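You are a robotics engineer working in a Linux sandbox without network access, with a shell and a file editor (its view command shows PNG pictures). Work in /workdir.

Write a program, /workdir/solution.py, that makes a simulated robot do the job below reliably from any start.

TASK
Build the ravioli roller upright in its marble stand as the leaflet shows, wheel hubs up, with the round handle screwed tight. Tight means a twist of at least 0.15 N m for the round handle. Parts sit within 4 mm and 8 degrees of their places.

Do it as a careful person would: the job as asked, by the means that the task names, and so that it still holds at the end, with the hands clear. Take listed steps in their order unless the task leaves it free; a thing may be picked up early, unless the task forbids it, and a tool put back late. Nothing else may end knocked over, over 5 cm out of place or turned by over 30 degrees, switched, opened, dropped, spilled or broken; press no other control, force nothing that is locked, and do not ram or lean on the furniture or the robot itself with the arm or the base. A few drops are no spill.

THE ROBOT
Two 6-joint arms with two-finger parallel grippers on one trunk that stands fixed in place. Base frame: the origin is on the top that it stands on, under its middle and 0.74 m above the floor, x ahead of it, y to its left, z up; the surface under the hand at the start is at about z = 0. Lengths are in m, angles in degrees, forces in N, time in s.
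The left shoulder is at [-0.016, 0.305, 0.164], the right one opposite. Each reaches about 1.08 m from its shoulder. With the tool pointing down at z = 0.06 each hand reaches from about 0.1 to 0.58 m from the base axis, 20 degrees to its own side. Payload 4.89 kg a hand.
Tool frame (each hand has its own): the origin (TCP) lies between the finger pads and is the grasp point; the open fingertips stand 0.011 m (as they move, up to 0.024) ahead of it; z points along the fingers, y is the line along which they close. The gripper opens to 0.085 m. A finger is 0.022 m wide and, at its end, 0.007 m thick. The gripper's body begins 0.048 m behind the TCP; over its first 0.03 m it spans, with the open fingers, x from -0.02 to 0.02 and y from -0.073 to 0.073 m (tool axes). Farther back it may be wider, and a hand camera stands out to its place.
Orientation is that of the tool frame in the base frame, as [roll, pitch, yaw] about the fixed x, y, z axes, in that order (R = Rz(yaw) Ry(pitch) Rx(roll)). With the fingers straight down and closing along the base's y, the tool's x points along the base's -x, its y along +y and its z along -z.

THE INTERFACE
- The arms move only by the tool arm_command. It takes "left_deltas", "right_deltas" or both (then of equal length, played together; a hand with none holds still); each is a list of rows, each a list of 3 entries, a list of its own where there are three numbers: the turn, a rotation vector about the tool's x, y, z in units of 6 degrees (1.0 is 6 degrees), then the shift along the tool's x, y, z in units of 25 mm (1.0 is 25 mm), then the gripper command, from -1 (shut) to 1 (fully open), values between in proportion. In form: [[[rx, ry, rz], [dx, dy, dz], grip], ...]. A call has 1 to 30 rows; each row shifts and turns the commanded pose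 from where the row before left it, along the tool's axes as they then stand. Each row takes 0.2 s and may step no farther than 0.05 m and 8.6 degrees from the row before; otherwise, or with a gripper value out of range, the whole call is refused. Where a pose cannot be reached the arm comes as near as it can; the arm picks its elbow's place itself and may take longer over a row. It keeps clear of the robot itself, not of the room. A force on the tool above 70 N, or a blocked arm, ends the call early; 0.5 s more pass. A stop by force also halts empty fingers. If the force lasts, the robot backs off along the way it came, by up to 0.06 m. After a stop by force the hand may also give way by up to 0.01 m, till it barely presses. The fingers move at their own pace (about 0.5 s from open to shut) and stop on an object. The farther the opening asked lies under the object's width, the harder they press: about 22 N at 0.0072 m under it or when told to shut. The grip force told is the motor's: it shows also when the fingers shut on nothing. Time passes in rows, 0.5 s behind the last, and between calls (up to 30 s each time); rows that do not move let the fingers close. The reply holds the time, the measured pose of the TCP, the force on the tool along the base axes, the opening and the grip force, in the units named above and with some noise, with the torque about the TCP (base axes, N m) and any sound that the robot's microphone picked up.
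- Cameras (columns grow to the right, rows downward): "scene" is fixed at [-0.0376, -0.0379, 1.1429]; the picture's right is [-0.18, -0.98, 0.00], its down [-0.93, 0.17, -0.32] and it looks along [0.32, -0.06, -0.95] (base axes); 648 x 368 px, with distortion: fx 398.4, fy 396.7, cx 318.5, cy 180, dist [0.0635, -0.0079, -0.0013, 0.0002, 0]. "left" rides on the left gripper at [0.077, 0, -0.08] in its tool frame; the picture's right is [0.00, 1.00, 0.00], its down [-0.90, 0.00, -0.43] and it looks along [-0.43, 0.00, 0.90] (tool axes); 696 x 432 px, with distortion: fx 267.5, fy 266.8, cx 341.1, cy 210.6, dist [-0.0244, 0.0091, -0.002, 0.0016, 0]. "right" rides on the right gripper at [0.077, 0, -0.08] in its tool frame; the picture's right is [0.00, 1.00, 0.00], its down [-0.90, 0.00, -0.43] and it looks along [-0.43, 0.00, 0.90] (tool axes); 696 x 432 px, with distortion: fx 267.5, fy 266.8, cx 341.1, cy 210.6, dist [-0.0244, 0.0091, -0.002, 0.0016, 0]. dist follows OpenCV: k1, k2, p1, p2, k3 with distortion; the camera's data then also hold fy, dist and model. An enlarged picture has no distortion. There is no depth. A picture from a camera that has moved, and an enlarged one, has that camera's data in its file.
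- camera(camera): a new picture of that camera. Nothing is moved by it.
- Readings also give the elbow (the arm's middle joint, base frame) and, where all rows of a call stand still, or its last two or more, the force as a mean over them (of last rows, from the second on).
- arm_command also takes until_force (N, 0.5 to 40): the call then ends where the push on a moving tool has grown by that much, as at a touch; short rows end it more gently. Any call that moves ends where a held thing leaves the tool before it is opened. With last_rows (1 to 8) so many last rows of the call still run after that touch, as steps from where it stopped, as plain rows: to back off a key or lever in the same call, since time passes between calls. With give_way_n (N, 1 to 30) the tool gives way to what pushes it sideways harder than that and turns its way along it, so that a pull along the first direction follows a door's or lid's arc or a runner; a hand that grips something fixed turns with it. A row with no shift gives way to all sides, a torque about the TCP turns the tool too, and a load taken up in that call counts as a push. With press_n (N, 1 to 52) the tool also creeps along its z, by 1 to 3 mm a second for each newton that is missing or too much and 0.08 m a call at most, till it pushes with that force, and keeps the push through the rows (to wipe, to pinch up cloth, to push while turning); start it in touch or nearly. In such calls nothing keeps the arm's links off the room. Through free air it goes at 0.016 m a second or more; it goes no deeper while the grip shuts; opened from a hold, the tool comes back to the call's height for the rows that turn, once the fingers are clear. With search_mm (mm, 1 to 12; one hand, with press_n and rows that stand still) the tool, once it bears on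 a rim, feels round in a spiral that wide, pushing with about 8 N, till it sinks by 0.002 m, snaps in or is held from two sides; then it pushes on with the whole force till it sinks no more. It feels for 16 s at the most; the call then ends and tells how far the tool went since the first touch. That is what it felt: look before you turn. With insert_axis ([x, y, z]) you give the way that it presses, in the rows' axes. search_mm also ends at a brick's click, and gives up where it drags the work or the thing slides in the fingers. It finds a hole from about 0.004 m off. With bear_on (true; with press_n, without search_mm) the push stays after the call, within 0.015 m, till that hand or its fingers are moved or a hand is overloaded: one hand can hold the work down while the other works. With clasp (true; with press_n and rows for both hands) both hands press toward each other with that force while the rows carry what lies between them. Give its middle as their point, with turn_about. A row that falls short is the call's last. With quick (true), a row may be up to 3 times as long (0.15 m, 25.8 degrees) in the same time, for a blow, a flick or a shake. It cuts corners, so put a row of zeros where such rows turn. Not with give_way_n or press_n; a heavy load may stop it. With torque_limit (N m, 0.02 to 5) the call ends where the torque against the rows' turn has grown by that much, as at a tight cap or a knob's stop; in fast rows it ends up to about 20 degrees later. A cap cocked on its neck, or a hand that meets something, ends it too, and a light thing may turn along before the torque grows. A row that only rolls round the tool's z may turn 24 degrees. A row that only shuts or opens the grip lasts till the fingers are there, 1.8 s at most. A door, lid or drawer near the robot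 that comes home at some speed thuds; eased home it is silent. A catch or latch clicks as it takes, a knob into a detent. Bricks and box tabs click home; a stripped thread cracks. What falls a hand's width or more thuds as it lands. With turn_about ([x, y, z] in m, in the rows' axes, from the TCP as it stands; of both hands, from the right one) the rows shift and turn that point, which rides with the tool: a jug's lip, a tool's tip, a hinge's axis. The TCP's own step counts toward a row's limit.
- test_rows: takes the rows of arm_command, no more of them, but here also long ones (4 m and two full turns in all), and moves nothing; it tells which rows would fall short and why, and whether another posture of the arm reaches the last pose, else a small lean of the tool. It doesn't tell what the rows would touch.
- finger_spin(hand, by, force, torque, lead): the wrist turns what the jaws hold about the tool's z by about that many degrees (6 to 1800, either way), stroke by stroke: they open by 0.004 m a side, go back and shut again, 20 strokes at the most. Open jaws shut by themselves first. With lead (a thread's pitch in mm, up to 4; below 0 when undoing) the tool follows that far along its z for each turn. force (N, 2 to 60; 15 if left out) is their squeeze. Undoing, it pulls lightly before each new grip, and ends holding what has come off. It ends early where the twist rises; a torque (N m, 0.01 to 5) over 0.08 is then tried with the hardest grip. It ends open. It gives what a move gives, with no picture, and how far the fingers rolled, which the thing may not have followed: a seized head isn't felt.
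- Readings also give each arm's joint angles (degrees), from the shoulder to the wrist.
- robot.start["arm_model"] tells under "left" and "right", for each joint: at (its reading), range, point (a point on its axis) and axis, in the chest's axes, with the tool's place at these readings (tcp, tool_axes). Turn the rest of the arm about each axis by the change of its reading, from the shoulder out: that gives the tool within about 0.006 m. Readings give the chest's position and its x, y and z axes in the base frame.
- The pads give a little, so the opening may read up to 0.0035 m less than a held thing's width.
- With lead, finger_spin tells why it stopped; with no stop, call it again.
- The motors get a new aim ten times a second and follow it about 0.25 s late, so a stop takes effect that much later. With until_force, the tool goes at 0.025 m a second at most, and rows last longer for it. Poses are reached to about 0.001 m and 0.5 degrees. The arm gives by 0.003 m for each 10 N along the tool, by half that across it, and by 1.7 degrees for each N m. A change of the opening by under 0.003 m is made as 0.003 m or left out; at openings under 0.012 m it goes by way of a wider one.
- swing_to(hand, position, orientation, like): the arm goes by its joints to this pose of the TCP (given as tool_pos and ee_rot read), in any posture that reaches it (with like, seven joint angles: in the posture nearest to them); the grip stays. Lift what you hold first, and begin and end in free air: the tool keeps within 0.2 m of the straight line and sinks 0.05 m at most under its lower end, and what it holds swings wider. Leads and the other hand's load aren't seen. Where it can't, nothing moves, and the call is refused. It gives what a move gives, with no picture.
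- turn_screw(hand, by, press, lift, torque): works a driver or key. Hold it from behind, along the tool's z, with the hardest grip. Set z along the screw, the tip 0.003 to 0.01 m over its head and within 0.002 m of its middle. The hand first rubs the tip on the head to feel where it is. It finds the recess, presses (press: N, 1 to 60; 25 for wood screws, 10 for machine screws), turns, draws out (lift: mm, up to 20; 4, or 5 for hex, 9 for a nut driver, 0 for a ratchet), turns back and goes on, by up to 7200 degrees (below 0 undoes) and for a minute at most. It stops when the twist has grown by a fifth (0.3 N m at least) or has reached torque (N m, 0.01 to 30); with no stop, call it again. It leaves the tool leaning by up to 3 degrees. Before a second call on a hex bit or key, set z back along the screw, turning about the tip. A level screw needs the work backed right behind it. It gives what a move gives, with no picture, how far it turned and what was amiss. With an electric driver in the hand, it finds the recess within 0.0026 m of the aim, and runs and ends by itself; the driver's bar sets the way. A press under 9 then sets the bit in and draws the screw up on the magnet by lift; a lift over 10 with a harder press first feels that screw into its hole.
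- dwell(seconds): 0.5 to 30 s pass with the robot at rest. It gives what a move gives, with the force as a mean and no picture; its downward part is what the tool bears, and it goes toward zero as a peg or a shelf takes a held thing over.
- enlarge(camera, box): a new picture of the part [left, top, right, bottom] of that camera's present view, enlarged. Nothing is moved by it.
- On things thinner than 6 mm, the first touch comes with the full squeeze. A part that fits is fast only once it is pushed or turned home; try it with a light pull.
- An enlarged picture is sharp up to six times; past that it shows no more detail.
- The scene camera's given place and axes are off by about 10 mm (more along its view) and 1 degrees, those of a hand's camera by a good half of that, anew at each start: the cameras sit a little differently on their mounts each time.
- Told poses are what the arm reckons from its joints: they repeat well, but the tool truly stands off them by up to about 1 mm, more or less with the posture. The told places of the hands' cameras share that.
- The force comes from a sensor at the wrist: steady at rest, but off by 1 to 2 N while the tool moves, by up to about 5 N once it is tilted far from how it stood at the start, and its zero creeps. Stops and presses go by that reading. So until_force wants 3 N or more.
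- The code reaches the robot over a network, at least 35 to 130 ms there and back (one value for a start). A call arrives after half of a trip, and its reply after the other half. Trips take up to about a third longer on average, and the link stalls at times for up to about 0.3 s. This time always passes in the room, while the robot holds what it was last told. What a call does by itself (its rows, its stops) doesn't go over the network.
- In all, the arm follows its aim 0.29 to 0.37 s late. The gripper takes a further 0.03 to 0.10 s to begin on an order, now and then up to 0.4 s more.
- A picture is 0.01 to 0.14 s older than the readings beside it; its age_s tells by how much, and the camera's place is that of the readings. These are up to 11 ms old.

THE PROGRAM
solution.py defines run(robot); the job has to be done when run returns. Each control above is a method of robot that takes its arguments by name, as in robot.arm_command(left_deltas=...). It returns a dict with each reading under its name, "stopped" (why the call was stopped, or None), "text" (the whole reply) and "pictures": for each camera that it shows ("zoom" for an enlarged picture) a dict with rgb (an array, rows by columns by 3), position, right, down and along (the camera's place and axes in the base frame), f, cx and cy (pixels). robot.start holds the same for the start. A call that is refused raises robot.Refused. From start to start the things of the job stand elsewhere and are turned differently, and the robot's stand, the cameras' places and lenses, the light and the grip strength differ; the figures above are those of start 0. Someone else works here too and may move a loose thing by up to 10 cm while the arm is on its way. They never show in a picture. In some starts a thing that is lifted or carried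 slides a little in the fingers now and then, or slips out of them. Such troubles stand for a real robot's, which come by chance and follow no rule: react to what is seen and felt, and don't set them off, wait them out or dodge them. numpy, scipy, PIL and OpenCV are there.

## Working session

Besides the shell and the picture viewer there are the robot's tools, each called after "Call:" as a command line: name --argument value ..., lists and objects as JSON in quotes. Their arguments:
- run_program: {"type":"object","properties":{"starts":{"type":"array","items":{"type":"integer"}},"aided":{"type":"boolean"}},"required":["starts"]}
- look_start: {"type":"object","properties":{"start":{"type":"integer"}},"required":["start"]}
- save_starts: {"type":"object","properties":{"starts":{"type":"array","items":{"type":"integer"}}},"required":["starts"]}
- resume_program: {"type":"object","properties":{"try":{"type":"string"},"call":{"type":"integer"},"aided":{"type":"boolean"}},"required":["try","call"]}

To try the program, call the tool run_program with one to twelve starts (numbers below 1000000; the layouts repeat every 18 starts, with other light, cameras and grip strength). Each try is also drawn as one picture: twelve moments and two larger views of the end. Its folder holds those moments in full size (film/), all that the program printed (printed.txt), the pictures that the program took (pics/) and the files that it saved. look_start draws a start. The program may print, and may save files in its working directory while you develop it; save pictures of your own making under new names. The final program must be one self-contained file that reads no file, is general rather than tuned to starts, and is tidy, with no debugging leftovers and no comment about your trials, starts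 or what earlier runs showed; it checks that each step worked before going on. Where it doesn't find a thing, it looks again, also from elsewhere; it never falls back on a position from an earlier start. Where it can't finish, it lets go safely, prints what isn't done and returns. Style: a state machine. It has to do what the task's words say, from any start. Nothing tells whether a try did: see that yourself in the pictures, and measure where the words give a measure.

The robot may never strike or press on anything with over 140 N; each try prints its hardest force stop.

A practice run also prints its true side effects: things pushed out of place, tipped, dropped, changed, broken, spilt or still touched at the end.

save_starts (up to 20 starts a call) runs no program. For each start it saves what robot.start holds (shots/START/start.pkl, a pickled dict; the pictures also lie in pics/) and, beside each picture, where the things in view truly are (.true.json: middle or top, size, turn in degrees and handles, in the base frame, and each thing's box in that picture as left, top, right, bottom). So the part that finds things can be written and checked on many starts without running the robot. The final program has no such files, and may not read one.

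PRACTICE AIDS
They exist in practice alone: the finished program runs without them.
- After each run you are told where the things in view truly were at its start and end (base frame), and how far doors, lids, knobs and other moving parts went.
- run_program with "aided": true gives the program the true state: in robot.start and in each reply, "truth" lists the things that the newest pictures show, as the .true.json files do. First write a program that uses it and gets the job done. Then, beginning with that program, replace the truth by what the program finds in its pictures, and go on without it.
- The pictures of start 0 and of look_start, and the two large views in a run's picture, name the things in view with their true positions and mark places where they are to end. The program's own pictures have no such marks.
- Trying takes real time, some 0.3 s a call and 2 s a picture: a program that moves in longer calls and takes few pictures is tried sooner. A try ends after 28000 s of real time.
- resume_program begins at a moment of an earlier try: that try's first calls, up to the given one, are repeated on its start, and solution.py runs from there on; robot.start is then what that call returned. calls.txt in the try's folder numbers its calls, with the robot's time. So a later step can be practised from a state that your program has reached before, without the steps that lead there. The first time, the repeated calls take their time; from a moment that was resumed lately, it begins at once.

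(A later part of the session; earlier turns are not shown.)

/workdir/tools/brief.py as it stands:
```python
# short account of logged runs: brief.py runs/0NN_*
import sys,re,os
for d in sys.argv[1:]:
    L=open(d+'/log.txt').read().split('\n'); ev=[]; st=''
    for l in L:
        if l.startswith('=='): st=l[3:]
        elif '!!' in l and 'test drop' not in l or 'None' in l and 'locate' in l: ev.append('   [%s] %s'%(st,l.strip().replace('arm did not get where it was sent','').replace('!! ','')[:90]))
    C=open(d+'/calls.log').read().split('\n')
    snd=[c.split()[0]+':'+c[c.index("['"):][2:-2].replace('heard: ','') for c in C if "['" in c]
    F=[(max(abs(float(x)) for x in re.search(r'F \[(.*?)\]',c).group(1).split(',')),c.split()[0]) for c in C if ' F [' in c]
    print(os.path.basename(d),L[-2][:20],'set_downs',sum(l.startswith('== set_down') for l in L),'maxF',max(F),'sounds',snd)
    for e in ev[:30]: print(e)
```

Call:
run_program --starts '[300,235,236,237]' --aided true

```text
start 300: the program ran to its end; ended at 1262 s after 852 calls; force stops 0; side effects: none; picture: runs/041_start300/film.png
truly, at the start (base frame, m): marble stand middle [0.195, 0.0, 0.032], turned -90.0 degrees; axle middle [0.35, -0.12, 0.023], turned 83.0 degrees; fluted wheel middle [0.035, 0.182, 0.007], turned 1.0 degrees; long spacer middle [0.128, -0.168, 0.027], turned -109.0 degrees; fluted wheel middle [0.155, 0.211, 0.019], turned -73.0 degrees; short spacer middle [0.081, -0.123, 0.012], turned 100.0 degrees; fluted wheel middle [0.345, 0.209, 0.019], turned -100.0 degrees; short spacer middle [0.312, -0.028, 0.02], turned -171.0 degrees; fluted wheel middle [0.23, 0.254, 0.019], turned -39.0 degrees; long spacer middle [0.402, -0.069, 0.027],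 turned 161.0 degrees; fluted wheel middle [0.33, 0.082, 0.019], turned -53.0 degrees; round handle middle [0.083, -0.207, 0.019], turned 115.0 degrees; ravioli roller leaflet middle [0.523, 0.227, 0.133], turned -91.0 degrees; green t-shirt middle [0.533, -0.141, 0.032], its own corners (two of the hem, then the upper outer ends) [[0.454, -0.145, 0.001], [0.526, -0.137, 0.001], [0.582, -0.239, 0.001], [0.478, -0.064, 0.001]], the middle of its top edge [0.617, -0.163, 0.005], 21% lying open; ravioli roller board middle [0.255, 0.0, 0.012], turned -90.0 degrees
truly, at the end (base frame, m): marble stand middle [0.195, 0.0, 0.032], turned -90.0 degrees; fluted wheel middle [0.194, -0.001, 0.145], turned 32.0 degrees; fluted wheel middle [0.195, 0.001, 0.102], turned -14.0 degrees; fluted wheel middle [0.194, 0.0, 0.174], turned -34.0 degrees; fluted wheel middle [0.194, 0.0, 0.246], turned 46.0 degrees; long spacer middle [0.195, 0.0, 0.225], turned 161.0 degrees; fluted wheel middle [0.194, 0.0, 0.203], turned -32.0 degrees; round handle middle [0.195, 0.0, 0.29], turned -109.0 degrees
The roller is built and tight.

start 235: the program ran to its end; ended at 1205 s after 815 calls; force stops 0; side effects: none; picture: runs/041_start235/film.png
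truly, at the start (base frame, m): marble stand middle [0.295, 0.05, 0.032], turned -90.0 degrees; axle middle [0.45, -0.07, 0.023], turned 83.0 degrees; fluted wheel middle [0.201, 0.192, 0.017], turned -75.0 degrees; long spacer middle [0.222, -0.082, 0.027], turned -16.0 degrees; fluted wheel middle [0.235, 0.307, 0.019], turned 32.0 degrees; short spacer middle [0.187, -0.031, 0.008], turned 179.0 degrees; fluted wheel middle [0.331, 0.218, 0.019], turned -56.0 degrees; short spacer middle [0.514, -0.098, 0.012], turned -90.0 degrees; fluted wheel middle [0.33, 0.304, 0.019], turned -39.0 degrees; long spacer middle [0.29, -0.177, 0.027], turned 151.0 degrees; fluted wheel middle [0.437, 0.239, 0.019], turned -70.0 degrees; round handle middle [0.36, -0.205, 0.047], turned -90.0 degrees; ravioli roller leaflet middle [0.63, 0.3, 0.133], turned -90.0 degrees; green t-shirt middle [0.633, -0.091, 0.032], its own corners (two of the hem, then the upper outer ends) [[0.554, -0.095, 0.001], [0.626, -0.087, 0.001], [0.682, -0.189, 0.001], [0.578, -0.014, 0.001]], the middle of its top edge [0.717, -0.113, 0.005], 21% lying open; ravioli roller board middle [0.355, 0.05, 0.012], turned -90.0 degrees; red tea towel middle [0.46, -0.473, 0.02], its own corners [[0.569, -0.397, 0.001], [0.516, -0.496, 0.001], [0.513, -0.508, 0.013], [0.373, -0.435, 0.006]], 22% lying open
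truly, at the end (base frame, m): marble stand middle [0.295, 0.05, 0.032], turned -90.0 degrees; axle middle [0.295, 0.05, 0.144], turned 180.0 degrees; fluted wheel middle [0.296, 0.05, 0.246], turned -59.0 degrees; long spacer middle [0.296, 0.05, 0.225], turned 62.0 degrees; fluted wheel middle [0.295, 0.05, 0.174], turned 57.0 degrees; fluted wheel middle [0.295, 0.05, 0.145], turned -55.0 degrees; short spacer middle [0.296, 0.05, 0.16], turned -100.0 degrees; fluted wheel middle [0.295, 0.049, 0.102], turned -15.0 degrees; fluted wheel middle [0.295, 0.05, 0.203], turned 10.0 degrees; round handle middle [0.295, 0.05, 0.29], turned 145.0 degrees
The roller is built and tight.

start 236: the program ran to its end; ended at 1262 s after 846 calls; force stops 0; side effects: none; picture: runs/041_start236/film.png
truly, at the start (base frame, m): marble stand middle [0.27, 0.021, 0.032], turned 74.0 degrees; axle middle [0.406, -0.119, 0.023], turned 84.0 degrees; fluted wheel middle [0.15, -0.168, 0.015], turned 119.0 degrees; long spacer middle [0.115, -0.026, 0.015], turned 36.0 degrees; fluted wheel middle [0.16, 0.238, 0.017], turned 86.0 degrees; short spacer middle [0.126, -0.087, 0.008], turned -77.0 degrees; fluted wheel middle [0.388, 0.162, 0.019], turned -134.0 degrees; short spacer middle [0.314, -0.109, 0.02], turned 69.0 degrees; fluted wheel middle [0.292, 0.257, 0.019], turned -40.0 degrees; long spacer middle [0.359, -0.104, 0.027], turned -16.0 degrees; fluted wheel middle [0.413, 0.06, 0.019], turned -17.0 degrees; round handle middle [0.25, -0.242, 0.025], turned 37.0 degrees; ravioli roller leaflet middle [0.58, 0.25, 0.133], turned -90.0 degrees; green t-shirt middle [0.583, -0.141, 0.032], its own corners (two of the hem, then the upper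 outer ends) [[0.504, -0.145, 0.001], [0.576, -0.137, 0.001], [0.632, -0.239, 0.001], [0.528, -0.064, 0.001]], the middle of its top edge [0.667, -0.163, 0.005], 21% lying open; ravioli roller board middle [0.313, 0.003, 0.012], turned -91.0 degrees
truly, at the end (base frame, m): marble stand middle [0.27, 0.021, 0.032], turned 74.0 degrees; axle middle [0.27, 0.021, 0.144], turned -108.0 degrees; fluted wheel middle [0.271, 0.021, 0.174], turned 106.0 degrees; long spacer middle [0.271, 0.021, 0.225], turned 96.0 degrees; fluted wheel middle [0.27, 0.021, 0.246], turned 104.0 degrees; fluted wheel middle [0.27, 0.021, 0.145], turned 160.0 degrees; short spacer middle [0.271, 0.021, 0.189], turned 139.0 degrees; fluted wheel middle [0.27, 0.022, 0.102], turned 14.0 degrees; long spacer middle [0.271, 0.021, 0.124], turned 17.0 degrees; fluted wheel middle [0.27, 0.021, 0.203], turned 68.0 degrees; round handle middle [0.27, 0.021, 0.289], turned 98.0 degrees
The roller is built and tight.

start 237: the program ran to its end; ended at 1212 s after 803 calls; force stops 0; side effects: none; picture: runs/041_start237/film.png
truly, at the start (base frame, m): marble stand middle [0.245, 0.0, 0.032], turned -90.0 degrees; axle middle [0.4, -0.12, 0.023], turned 83.0 degrees; fluted wheel middle [0.126, -0.084, 0.007], turned 98.0 degrees; long spacer middle [0.12, 0.073, 0.015], turned -177.0 degrees; fluted wheel middle [0.152, 0.215, 0.018], turned -19.0 degrees; short spacer middle [0.178, -0.167, 0.02], turned -32.0 degrees; fluted wheel middle [0.304, 0.152, 0.019], turned -146.0 degrees; short spacer middle [0.446, 0.079, 0.02], turned -59.0 degrees; fluted wheel middle [0.28, 0.254, 0.019], turned -39.0 degrees; long spacer middle [0.375, 0.103, 0.027],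 turned -162.0 degrees; fluted wheel middle [0.406, 0.197, 0.019], turned -75.0 degrees; round handle middle [0.225, -0.225, 0.025], turned 87.0 degrees; ravioli roller leaflet middle [0.58, 0.25, 0.133], turned -90.0 degrees; green t-shirt middle [0.583, -0.141, 0.032], its own corners (two of the hem, then the upper outer ends) [[0.504, -0.145, 0.001], [0.576, -0.137, 0.001], [0.632, -0.239, 0.001], [0.528, -0.064, 0.001]], the middle of its top edge [0.667, -0.163, 0.005], 21% lying open; ravioli roller board middle [0.305, 0.0, 0.012], turned -90.0 degrees
truly, at the end (base frame, m): marble stand middle [0.245, 0.0, 0.032], turned -90.0 degrees; axle middle [0.245, 0.0, 0.144], turned 179.0 degrees; fluted wheel middle [0.245, 0.0, 0.203], turned 150.0 degrees; fluted wheel middle [0.245, 0.0, 0.246], turned 53.0 degrees; fluted wheel middle [0.245, -0.001, 0.145], turned -116.0 degrees; short spacer middle [0.244, 0.0, 0.189], turned -105.0 degrees; fluted wheel middle [0.245, 0.0, 0.102], turned -167.0 degrees; long spacer middle [0.245, 0.0, 0.225], turned -48.0 degrees; fluted wheel middle [0.244, 0.0, 0.174], turned 28.0 degrees; round handle middle [0.245, 0.0, 0.289], turned 4.0 degrees
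The roller is built and tight.
```

```bash
cd /workdir && python3 tools/brief.py runs/041_* 2>&1 | tail -80; ls runs | tail -20
```

```text
   [thread t=840 rec=78 built=8] EASE long [(15, 0)]
   [thread t=840 rec=78 built=8] Setback the long spacer can't be put in its place as it is held
   [thread t=910 rec=85 built=9] EASE wheel [(15, 0.004)]
   [thread t=910 rec=85 built=9] Setback the fluted wheel can't be put in its place as it is held
   [thread t=989 rec=94 built=10] EASE handle [(30, 0)]
   [thread t=989 rec=94 built=10] Setback the round handle can't be put in its place as it is held
   [approach t=1002 rec=95 built=10] Setback the round handle is not where it was
041_start236 end t=1262 set_downs 15 maxF (5.4, '186.6') sounds []
   [plant_axle t=144 rec=17 built=0] EASE axle []
   [plant_axle t=144 rec=17 built=0] Setback the axle can't be put in its place as it is held
   [thread t=220 rec=23 built=1] EASE wheel [(15, 0)]
   [thread t=220 rec=23 built=1] Setback the fluted wheel can't be put in its place as it is held
   [thread t=311 rec=31 built=2] EASE long [(15, 0.004)]
   [thread t=311 rec=31 built=2] Setback the long spacer can't be put in its place as it is held
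   [thread t=396 rec=38 built=3] EASE wheel [(30, 0)]
   [thread t=396 rec=38 built=3] Setback the fluted wheel can't be put in its place as it is held
   [thread t=480 rec=46 built=4] EASE short [(30, 0.005)]
   [thread t=480 rec=46 built=4] Setback the short spacer can't be put in its place as it is held
   [thread t=570 rec=53 built=5] EASE wheel [(30, 0.012)]
   [thread t=570 rec=53 built=5] Setback the fluted wheel can't be put in its place as it is held
   [thread t=664 rec=62 built=6] EASE short [(0, 0.02)]
   [thread t=664 rec=62 built=6] Setback the short spacer can't be put in its place as it is held
   [thread t=738 rec=70 built=7] EASE wheel [(15, 0.035)]
   [thread t=738 rec=70 built=7] Setback the fluted wheel can't be put in its place as it is held
   [thread t=818 rec=78 built=8] EASE long [(0, 0.003)]
   [thread t=818 rec=78 built=8] Setback the long spacer can't be put in its place as it is held
   [thread t=896 rec=84 built=9] EASE wheel [(15, 0)]
   [thread t=896 rec=84 built=9] Setback the fluted wheel can't be put in its place as it is held
   [approach t=960 rec=91 built=10] Setback the round handle is not where it was
   [thread t=1030 rec=98 built=10] EASE handle [(15, 0.004)]
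   [thread t=1030 rec=98 built=10] Setback the round handle can't be put in its place as it is held
   [approach t=1045 rec=99 built=10] Setback the round handle is not where it was
041_start237 end t=1212 set_downs 13 maxF (3.8, '226.6') sounds []
   [plant_axle t=142 rec=17 built=0] EASE axle []
   [plant_axle t=142 rec=17 built=0] Setback the axle can't be put in its place as it is held
   [thread t=220 rec=23 built=1] EASE wheel [(0, 0.003)]
   [thread t=220 rec=23 built=1] Setback the fluted wheel can't be put in its place as it is held
   [thread t=315 rec=30 built=2] EASE long [(15, 0)]
   [thread t=315 rec=30 built=2] Setback the long spacer can't be put in its place as it is held
   [thread t=403 rec=36 built=3] EASE wheel [(15, 0.004)]
   [thread t=403 rec=36 built=3] Setback the fluted wheel can't be put in its place as it is held
   [thread t=486 rec=44 built=4] EASE short [(30, 0)]
   [thread t=486 rec=44 built=4] Setback the short spacer can't be put in its place as it is held
   [thread t=576 rec=51 built=5] EASE wheel [(30, 0.005)]
   [thread t=576 rec=51 built=5] Setback the fluted wheel can't be put in its place as it is held
   [thread t=662 rec=59 built=6] EASE short [(30, 0.012)]
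   [thread t=662 rec=59 built=6] Setback the short spacer can't be put in its place as it is held
   [thread t=743 rec=66 built=7] EASE wheel [(0, 0.02)]
   [thread t=743 rec=66 built=7] Setback the fluted wheel can't be put in its place as it is held
   [thread t=840 rec=76 built=8] EASE long [(15, 0.035)]
   [thread t=840 rec=76 built=8] Setback the long spacer can't be put in its place as it is held
   [approach t=854 rec=77 built=8] Setback the long spacer is not where it was
   [thread t=930 rec=84 built=9] EASE wheel [(0, 0.003)]
   [thread t=930 rec=84 built=9] Setback the fluted wheel can't be put in its place as it is held
   [thread t=1039 rec=93 built=10] EASE handle [(15, 0)]
   [thread t=1039 rec=93 built=10] Setback the round handle can't be put in its place as it is held
041_start300 end t=1262 set_downs 13 maxF (3.5, '737.7') sounds []
   [plant_axle t=142 rec=18 built=0] EASE axle []
   [plant_axle t=142 rec=18 built=0] Setback the axle can't be put in its place as it is held
   [thread t=217 rec=24 built=1] EASE wheel [(15, 0.004)]
   [thread t=217 rec=24 built=1] Setback the fluted wheel can't be put in its place as it is held
   [thread t=300 rec=30 built=2] EASE long [(30, 0)]
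   [thread t=300 rec=30 built=2] Setback the long spacer can't be put in its place as it is held
   [thread t=404 rec=39 built=3] EASE wheel [(30, 0.005)]
   [thread t=404 rec=39 built=3] Setback the fluted wheel can't be put in its place as it is held
   [thread t=492 rec=45 built=4] EASE short [(30, 0.012)]
   [thread t=492 rec=45 built=4] Setback the short spacer can't be put in its place as it is held
   [thread t=575 rec=53 built=5] EASE wheel [(0, 0.02)]
   [thread t=575 rec=53 built=5] Setback the fluted wheel can't be put in its place as it is held
   [thread t=659 rec=61 built=6] EASE short [(15, 0.035)]
   [thread t=659 rec=61 built=6] Setback the short spacer can't be put in its place as it is held
   [thread t=751 rec=69 built=7] EASE wheel [(0, 0.003)]
   [thread t=751 rec=69 built=7] Setback the fluted wheel can't be put in its place as it is held
   [thread t=828 rec=77 built=8] EASE long [(15, 0)]
   [thread t=828 rec=77 built=8] Setback the long spacer can't be put in its place as it is held
   [thread t=922 rec=87 built=9] EASE wheel [(15, 0.004)]
   [thread t=922 rec=87 built=9] Setback the fluted wheel can't be put in its place as it is held
   [thread t=1033 rec=97 built=10] EASE handle [(30, 0)]
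   [thread t=1033 rec=97 built=10] Setback the round handle can't be put in its place as it is held
   [approach t=1047 rec=98 built=10] Setback the round handle is not where it was
039_start231
039_start232
039_start233
039_start234
040_start300
040_start301
040_start302
040_start303
040_start304
040_start305
040_start306
040_start307
040_start308
040_start309
040_start310
040_start311
041_start235
041_start236
041_start237
041_start300
```

```bash
cd /workdir && cat build.sh && ./build.sh && wc -l solution.py && awk 'length>120' solution.py | head && sed -n 1,330p solution.py
```

```text
#!/bin/bash
cd /workdir; python3 - <<'PY'
import glob
open('solution.py','w').write('\n\n\n'.join(open(f).read().strip('\n') for f in sorted(glob.glob('src/*.py')))+'\n')
PY
1991 solution.py
"""Builds the ravioli roller upright in its marble stand.

The hand cameras find the parts and are calibrated on the marble's pattern. Wheels and spacers
are held with the hand leaning, so that the rod passes in front of it and each can be carried
down to its seat. A part that can't be taken that way where it lies is first set on a free spot.
Every move is checked against a model of the robot and of the things around it.
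"""
import itertools
from collections import Counter, namedtuple
from contextlib import suppress
from enum import Enum, auto
from functools import cached_property

import cv2
import numpy as np
from scipy.optimize import least_squares
from scipy.spatial.transform import Rotation

MM = 0.001
EYE = np.eye(3)
UP = EYE[2]
HANDS = ("left", "right")
SIDE = {"left": 1, "right": -1}

# The parts. A part's frame has its origin in the middle of its foot and z along its axis.
Shape = namedtuple("Shape", "name height width hue")
SHAPES = {
    "axle": Shape("axle", 0.240, 0.022, 0.47),
    "wheel": Shape("fluted wheel", 0.013, 0.020, 0.78),
    "long": Shape("long spacer", 0.030, 0.025, 0.62),
    "short": Shape("short spacer", 0.016, 0.025, 0.47),
    "handle": Shape("round handle", 0.070, 0.026, 0.47),
}
LEAFLET = ("axle", "wheel", "long", "wheel", "short", "wheel", "short", "wheel", "long", "wheel", "handle")
AXLE_WOOD = 0.072
WHEEL_RADIUS = 0.028
RIM_HEIGHT = 0.0018
ROD_RADIUS = 0.004
BORE_RADIUS = 0.0045
THREAD_PITCH_MM = 1.25
BOARD_HALF = np.array([0.15, 0.31])
BOARD_TOP = 0.012
STAND_HALF = 0.068
STAND_TOP = BOARD_TOP + 0.040
SOCKET_FLOOR = STAND_TOP - 0.028
TIP_HEIGHT = SOCKET_FLOOR + SHAPES["axle"].height


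class Setback(Exception):
    """A step did not work; the state machine decides how to go on."""


# ---------------------------------------------------------------- frames

def unit(v):
    v = np.asarray(v, float)
    return v / np.linalg.norm(v, axis=-1, keepdims=True)


def turn(rotation_vector):
    return Rotation.from_rotvec(rotation_vector).as_matrix()


def turn_of(matrix):
    return Rotation.from_matrix(matrix).as_rotvec()


def about(axis, degrees):
    return turn(np.asarray(axis, float) * np.radians(degrees))


def angle_between(a, b):
    return np.degrees(np.arccos(np.clip(unit(a) @ unit(b), -1, 1)))


def axes_along(z):
    """Axes whose third one is z, with the first one as near to straight up as it can be."""
    z = unit(z)
    x = UP if abs(z[2]) < 0.7 else EYE[0]
    x = unit(x - z * (x @ z))
    return np.column_stack([x, np.cross(z, x), z])


class Pose:
    def __init__(self, p=(0, 0, 0), R=EYE):
        self.p, self.R = np.array(p, float), np.array(R, float)

    def __matmul__(self, other):
        return Pose(self.p + self.R @ other.p, self.R @ other.R)

    def inverse(self):
        return Pose(-self.R.T @ self.p, self.R.T)

    def apply(self, points):
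        return np.asarray(points) @ self.R.T + self.p

    def local(self, points):
        return (np.asarray(points) - self.p) @ self.R

    def shifted(self, by):
        return Pose(self.p + by, self.R)

    def spun(self, degrees):
        return Pose(self.p, self.R @ about(UP, degrees))

    def toward(self, other, share):
        return Pose(self.p + (other.p - self.p) * share, self.R @ turn(turn_of(self.R.T @ other.R) * share))

    def gap(self, other):
        """Distance and angle in degrees to another pose."""
        return np.linalg.norm(other.p - self.p), np.degrees(np.linalg.norm(turn_of(self.R.T @ other.R)))

    @property
    def z(self):
        return self.R[:, 2]


def tool_axes(azimuth, lean):
    """The tool pointing down with its camera toward the azimuth, then leaning so that the camera rises."""
    return about(UP, azimuth) @ np.diag([1.0, -1.0, -1.0]) @ about(EYE[1], lean)


# ---------------------------------------------------------------- the robot's shape

UPPER_ARM, FOREARM, WRIST_OFFSET, WRIST_LINK, TOOL_LENGTH = 0.425, 0.392, 0.134, 0.100, 0.242
JOINT_LOW = np.array([-160.0, -85.0, 15.0, -58.0, 18.0, -170.0])
JOINT_HIGH = np.array([160.0, 100.0, 160.0, 255.0, 162.0, 170.0])
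CAMERA_MOUNT = Pose([0.077, 0, -0.08], np.column_stack([[0, 1, 0], unit([-0.9026, 0, -0.4305]),
                                                        unit([-0.4305, 0, 0.9026])]))
FULL_OPENING = 0.085


def arm_base(hand):
    return np.array([0.06, 0.42 * SIDE[hand], 0.164])


def forward(hand, joints):
    """For rows of joint angles: TCP places, tool axes and the links as capsules (end, end, radius)."""
    side, base = SIDE[hand], arm_base(hand)
    q = np.radians(np.atleast_2d(joints)).T[:, :, None]
    out = EYE[0] * np.cos(q[0]) - side * EYE[1] * np.sin(q[0])
    across = np.cross(UP, out)
    inner = -side * across
    link = [out * np.sin(a) + UP * np.cos(a) for a in (q[1], q[1] + q[2], q[1] + q[2] - q[3] + np.pi / 2)]
    elbow = base + UPPER_ARM * link[0]
    wrist = elbow + FOREARM * link[1]
    centre = wrist + WRIST_OFFSET * inner + WRIST_LINK * link[2]
    z = inner * np.cos(q[4]) - np.cross(link[2], across) * np.sin(q[4])
    x = -link[2] * np.cos(q[5]) + side * np.cross(z, link[2]) * np.sin(q[5])
    shoulder = base + 0 * out
    capsules = [(shoulder - 0.12 * UP, shoulder + 0.02 * UP, 0.094),
                (shoulder, shoulder + 0.158 * inner, 0.075),
                (shoulder + 0.138 * inner, elbow + 0.138 * inner, 0.055),
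                (elbow + 0.02 * inner, elbow + 0.147 * inner, 0.060),
                (elbow + 0.007 * inner, wrist + 0.007 * inner, 0.042),
                (wrist - 0.013 * inner, wrist + 0.127 * inner, 0.043),
                (centre - 0.112 * link[2], centre + 0.010 * link[2], 0.043),
                (centre - 0.020 * z, centre + 0.080 * z, 0.043)]
    return centre + TOOL_LENGTH * z, np.stack([x, np.cross(z, x), z], -1), capsules


def tool_pose(hand, joints):
    p, R, _ = forward(hand, joints)
    return Pose(p[0], R[0])


def inverse(hand, poses):
    """Rows of joint angles for tool poses, elbow up; NaN where a pose is out of reach."""
    side = SIDE[hand]
    R = np.array([pose.R for pose in poses])
    x, z = R[:, :, 0], R[:, :, 2]
    centre = np.array([pose.p for pose in poses]) - TOOL_LENGTH * z - arm_base(hand)

    def dot(a, b):
        return (a * b).sum(-1)

    with np.errstate(invalid="ignore", divide="ignore"):
        heading = np.arctan2(centre[:, 1], centre[:, 0]) + side * np.arcsin(WRIST_OFFSET / np.hypot(*centre.T[:2]))
        out = np.column_stack([np.cos(heading), np.sin(heading), 0 * heading])
        across = np.cross(UP, out)
        link = unit(np.cross(z, across))
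        wrist = centre - WRIST_LINK * link
        reach, height = dot(wrist, out), wrist[:, 2]
        bend = np.arccos((reach ** 2 + height ** 2 - UPPER_ARM ** 2 - FOREARM ** 2) / (2 * UPPER_ARM * FOREARM))
        lift = np.arctan2(reach, height) - np.arctan2(FOREARM * np.sin(bend), UPPER_ARM + FOREARM * np.cos(bend))
        pitch = lift + bend + np.pi / 2 - np.arctan2(dot(link, out), link[:, 2])
        q = np.degrees(np.column_stack([-side * heading, lift, bend, (pitch + 1.3) % (2 * np.pi) - 1.3,
                                        np.arccos(-side * dot(z, across)),
                                        -side * np.arctan2(dot(np.cross(-link, x), z), dot(-link, x))]))
        q[~((q >= JOINT_LOW) & (q <= JOINT_HIGH)).all(1)] = np.nan
    return q


def fingertip(opening):
    """How far the fingertips stand ahead of the TCP."""
    return 0.024 - 0.057 + np.sqrt(0.057 ** 2 - (opening / 2 - 0.0064) ** 2)


def hand_spheres(opening):
    """The hand as rows of x, y, z, radius and the room that each sphere is to be given."""
    half, tip = opening / 2 / MM, fingertip(opening) / MM
    outer, inner = np.array([half + 24, tip - 49]), np.array([half + 6.5, tip - 43])
    finger = [(x, half + y, tip, 0, 0) for x in (-11, 0, 11) for y in (0, 7)]
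    finger += [(x, half + 3.5, tip - z, 3.5, 0) for x in (-8, 0, 8) for z in (3.5, 10, 17, 25, 33)]
    finger += [(0, half + 7, tip - z, 8, 0) for z in (12, 22, 32)]
    for x in (-8, 8):
        finger += [(x, *inner, 8, 2), (x, *outer, 9, 2), (x, *(inner + (13, -67)) / 2, 11, 2)]
        finger += [(x, *(outer + ((64, -68) - outer) * t), 11, 2) for t in (0.5, 1)]
    rows = finger + [(x, -y, z, r, room) for x, y, z, r, room in finger]
    rows += [(0, y, -68, 20, 2) for y in (-22, 0, 22)]
    rows += [(-43, y, z, 13, 3) for y in (-7, 7) for z in (-74, -94)]
    rows += [(-54, y, z, 0, 3) for y in (-14, 14) for z in (-63, -104)]
    rows += [(0, 0, z, 41, 4) for z in (-105, -130)]
    rows += [(79, 0, -82, 21, 2), (50, 0, -99, 10, 2)]
    return np.array(rows, float) * MM


class Solid:
    """A box or a cylinder along z, with rounded edges; a cylinder of no radius is a capsule."""

    def __init__(self, pose, half, rounding=0.0):
        self.pose, self.half, self.rounding = pose, np.array(half, float), rounding
        extent = self.half if len(half) == 3 else self.half[[0, 0, 1]]
        self.reach = np.abs(pose.R) @ extent + rounding

    @classmethod
    def capsule(cls, a, b, radius):
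        a, b = np.ravel(a), np.ravel(b)
        return cls(Pose((a + b) / 2, axes_along(b - a)), (0, np.linalg.norm(b - a) / 2), radius)

    def distance(self, points):
        p = np.abs(self.pose.local(points))
        if len(self.half) == 2:
            p = np.stack([np.hypot(p[..., 0], p[..., 1]), p[..., 2]], -1)
        p -= self.half
        return np.linalg.norm(np.maximum(p, 0), axis=-1) + np.minimum(p.max(-1), 0) - self.rounding

    def hides(self, points, eye, margin):
        """Which points lie behind the solid, made smaller by the margin, as seen from the eye."""
        start = self.pose.local(points)
        way = self.pose.local(eye) - start + 1e-12
        half = self.half + self.rounding - margin
        if len(half) == 3:
            ends = (np.array([-half, half])[:, None] - start) / way
        else:
            square, lead = (way[:, :2] ** 2).sum(1), (start * way)[:, :2].sum(1)
            root = np.sqrt(np.maximum(lead ** 2 - square * ((start[:, :2] ** 2).sum(1) - half[0] ** 2), 0))
            ends = np.array([np.column_stack([(end * root - lead) / square, (end * half[1] - start[:, 2]) / way[:, 2]])
                             for end in (-1, 1)])
        return np.maximum(ends.min(0).max(1), 0) < np.minimum(ends.max(0).min(1), 1)


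def link_solids(hand, joints):
    return [Solid.capsule(*capsule) for capsule in forward(hand, joints)[2]]


def arm_solids(hand, joints):
    tool = tool_pose(hand, joints)
    return link_solids(hand, joints) + [Solid(tool @ Pose([0.02, 0, -0.10]), (0.08, 0.04, 0.045)),
                                        Solid(tool @ Pose([0, 0, -0.03]), (0.02, 0.075, 0.054))]


def gripper_solids(tool, opening):
    """The gripper as its own camera sees it, a little larger than it is."""
    half, tip = opening / 2 / MM, fingertip(opening) / MM
    bars = [((half + 3.5, tip + 2), (half + 3.5, tip - 40), 13, 5.5),
            ((half + 10, tip - 4), (half + 14, tip - 50), 15, 9),
            ((half + 7, tip - 38), (13, -67), 21, 7),
            ((half + 22, tip - 42), (64, -68), 16, 12),
            ((20, -48), (20, -100), 24, 24)]
    solids = []
    for (a, b, width, thickness), side in itertools.product(bars, (-1, 1)):
        a, b = (np.array([0, y * side, z]) * MM for y, z in (a, b))
        along = unit(b - a)
        solids.append(Solid(tool @ Pose((a + b) / 2, np.column_stack([EYE[0], np.cross(along, EYE[0]), along])),
                            (width * MM, thickness * MM, np.linalg.norm(b - a) / 2)))
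    return solids


POST = [Solid(Pose([-0.002, 0, 0.04]), (0.052, 0.04)),
        Solid(Pose([-0.03, 0, 0.098]), (0.104, 0.032, 0.016)),
        Solid.capsule([-0.007, 0, 0.1], [-0.23, 0, 1.1], 0.03)]
CEILING = 0.82      # the arms stay under the head of the camera's post


# ---------------------------------------------------------------- what stands around

class Part:
    def __init__(self, kind, pose):
        self.kind, self.shape, self.pose = kind, SHAPES[kind], pose

    @property
    def middle(self):
        return self.pose.apply([0, 0, (AXLE_WOOD if self.kind == "axle" else self.shape.height) / 2])

    def solids(self):
        def piece(low, high, *across):
            return Solid(self.pose @ Pose([0, 0, (low + high) / 2]), (*across, (high - low) / 2))

        half, height = self.shape.width / 2, self.shape.height
        if self.kind == "axle":
            return [piece(0, AXLE_WOOD, half, half), piece(AXLE_WOOD, height, ROD_RADIUS)]
        if self.kind == "wheel":
            return [piece(0, 0.0035, WHEEL_RADIUS), piece(0, height, half)]
        return [piece(0, height, half)]

    def spheres(self):
        """The part in its own frame, in the form of hand_spheres."""
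        half, height = self.shape.width / 2, self.shape.height
        if self.kind == "wheel":
            rows = [(0.02 * np.cos(a), 0.02 * np.sin(a), 0.004, 0.01) for a in np.arange(8) * np.pi / 4]
        elif self.kind == "axle":
            rows = [(0, 0, z, 0.016 if z < AXLE_WOOD else 0.008) for z in np.arange(0.01, height, 0.015)]
        else:
            rows = [(0, 0, z, half * 1.2) for z in np.arange(0.007, height, 0.008)]
        return np.column_stack([rows, np.zeros(len(rows))])


class Scene:
    """What is known of the things on the table."""

    def __init__(self, fixed_camera):
        self.fixed_camera = Solid(Pose(fixed_camera), (0, 0), 0.05)
        self.board = None
        self.stand = None
        self.surveyed = False
        self.loose = []
        self.built = []
        self.unchecked = []         # a part that was let go on the roller and is not yet known to sit right
        self.clutter = []
```

```bash
cd /workdir && cp solution.py v/final_v3.py && grep -n -i "truth\|debug\|open(\|pickle\|log(" solution.py; python3 -m pyflakes solution.py 2>&1 | head
```

```text
536:        red, green, blue = cv2.split(np.log(self.balanced(1.0)))
1211:    light = np.log(view.sample(view.balanced(1.0).mean(2), points))
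python3.13: No module named pyflakes
```

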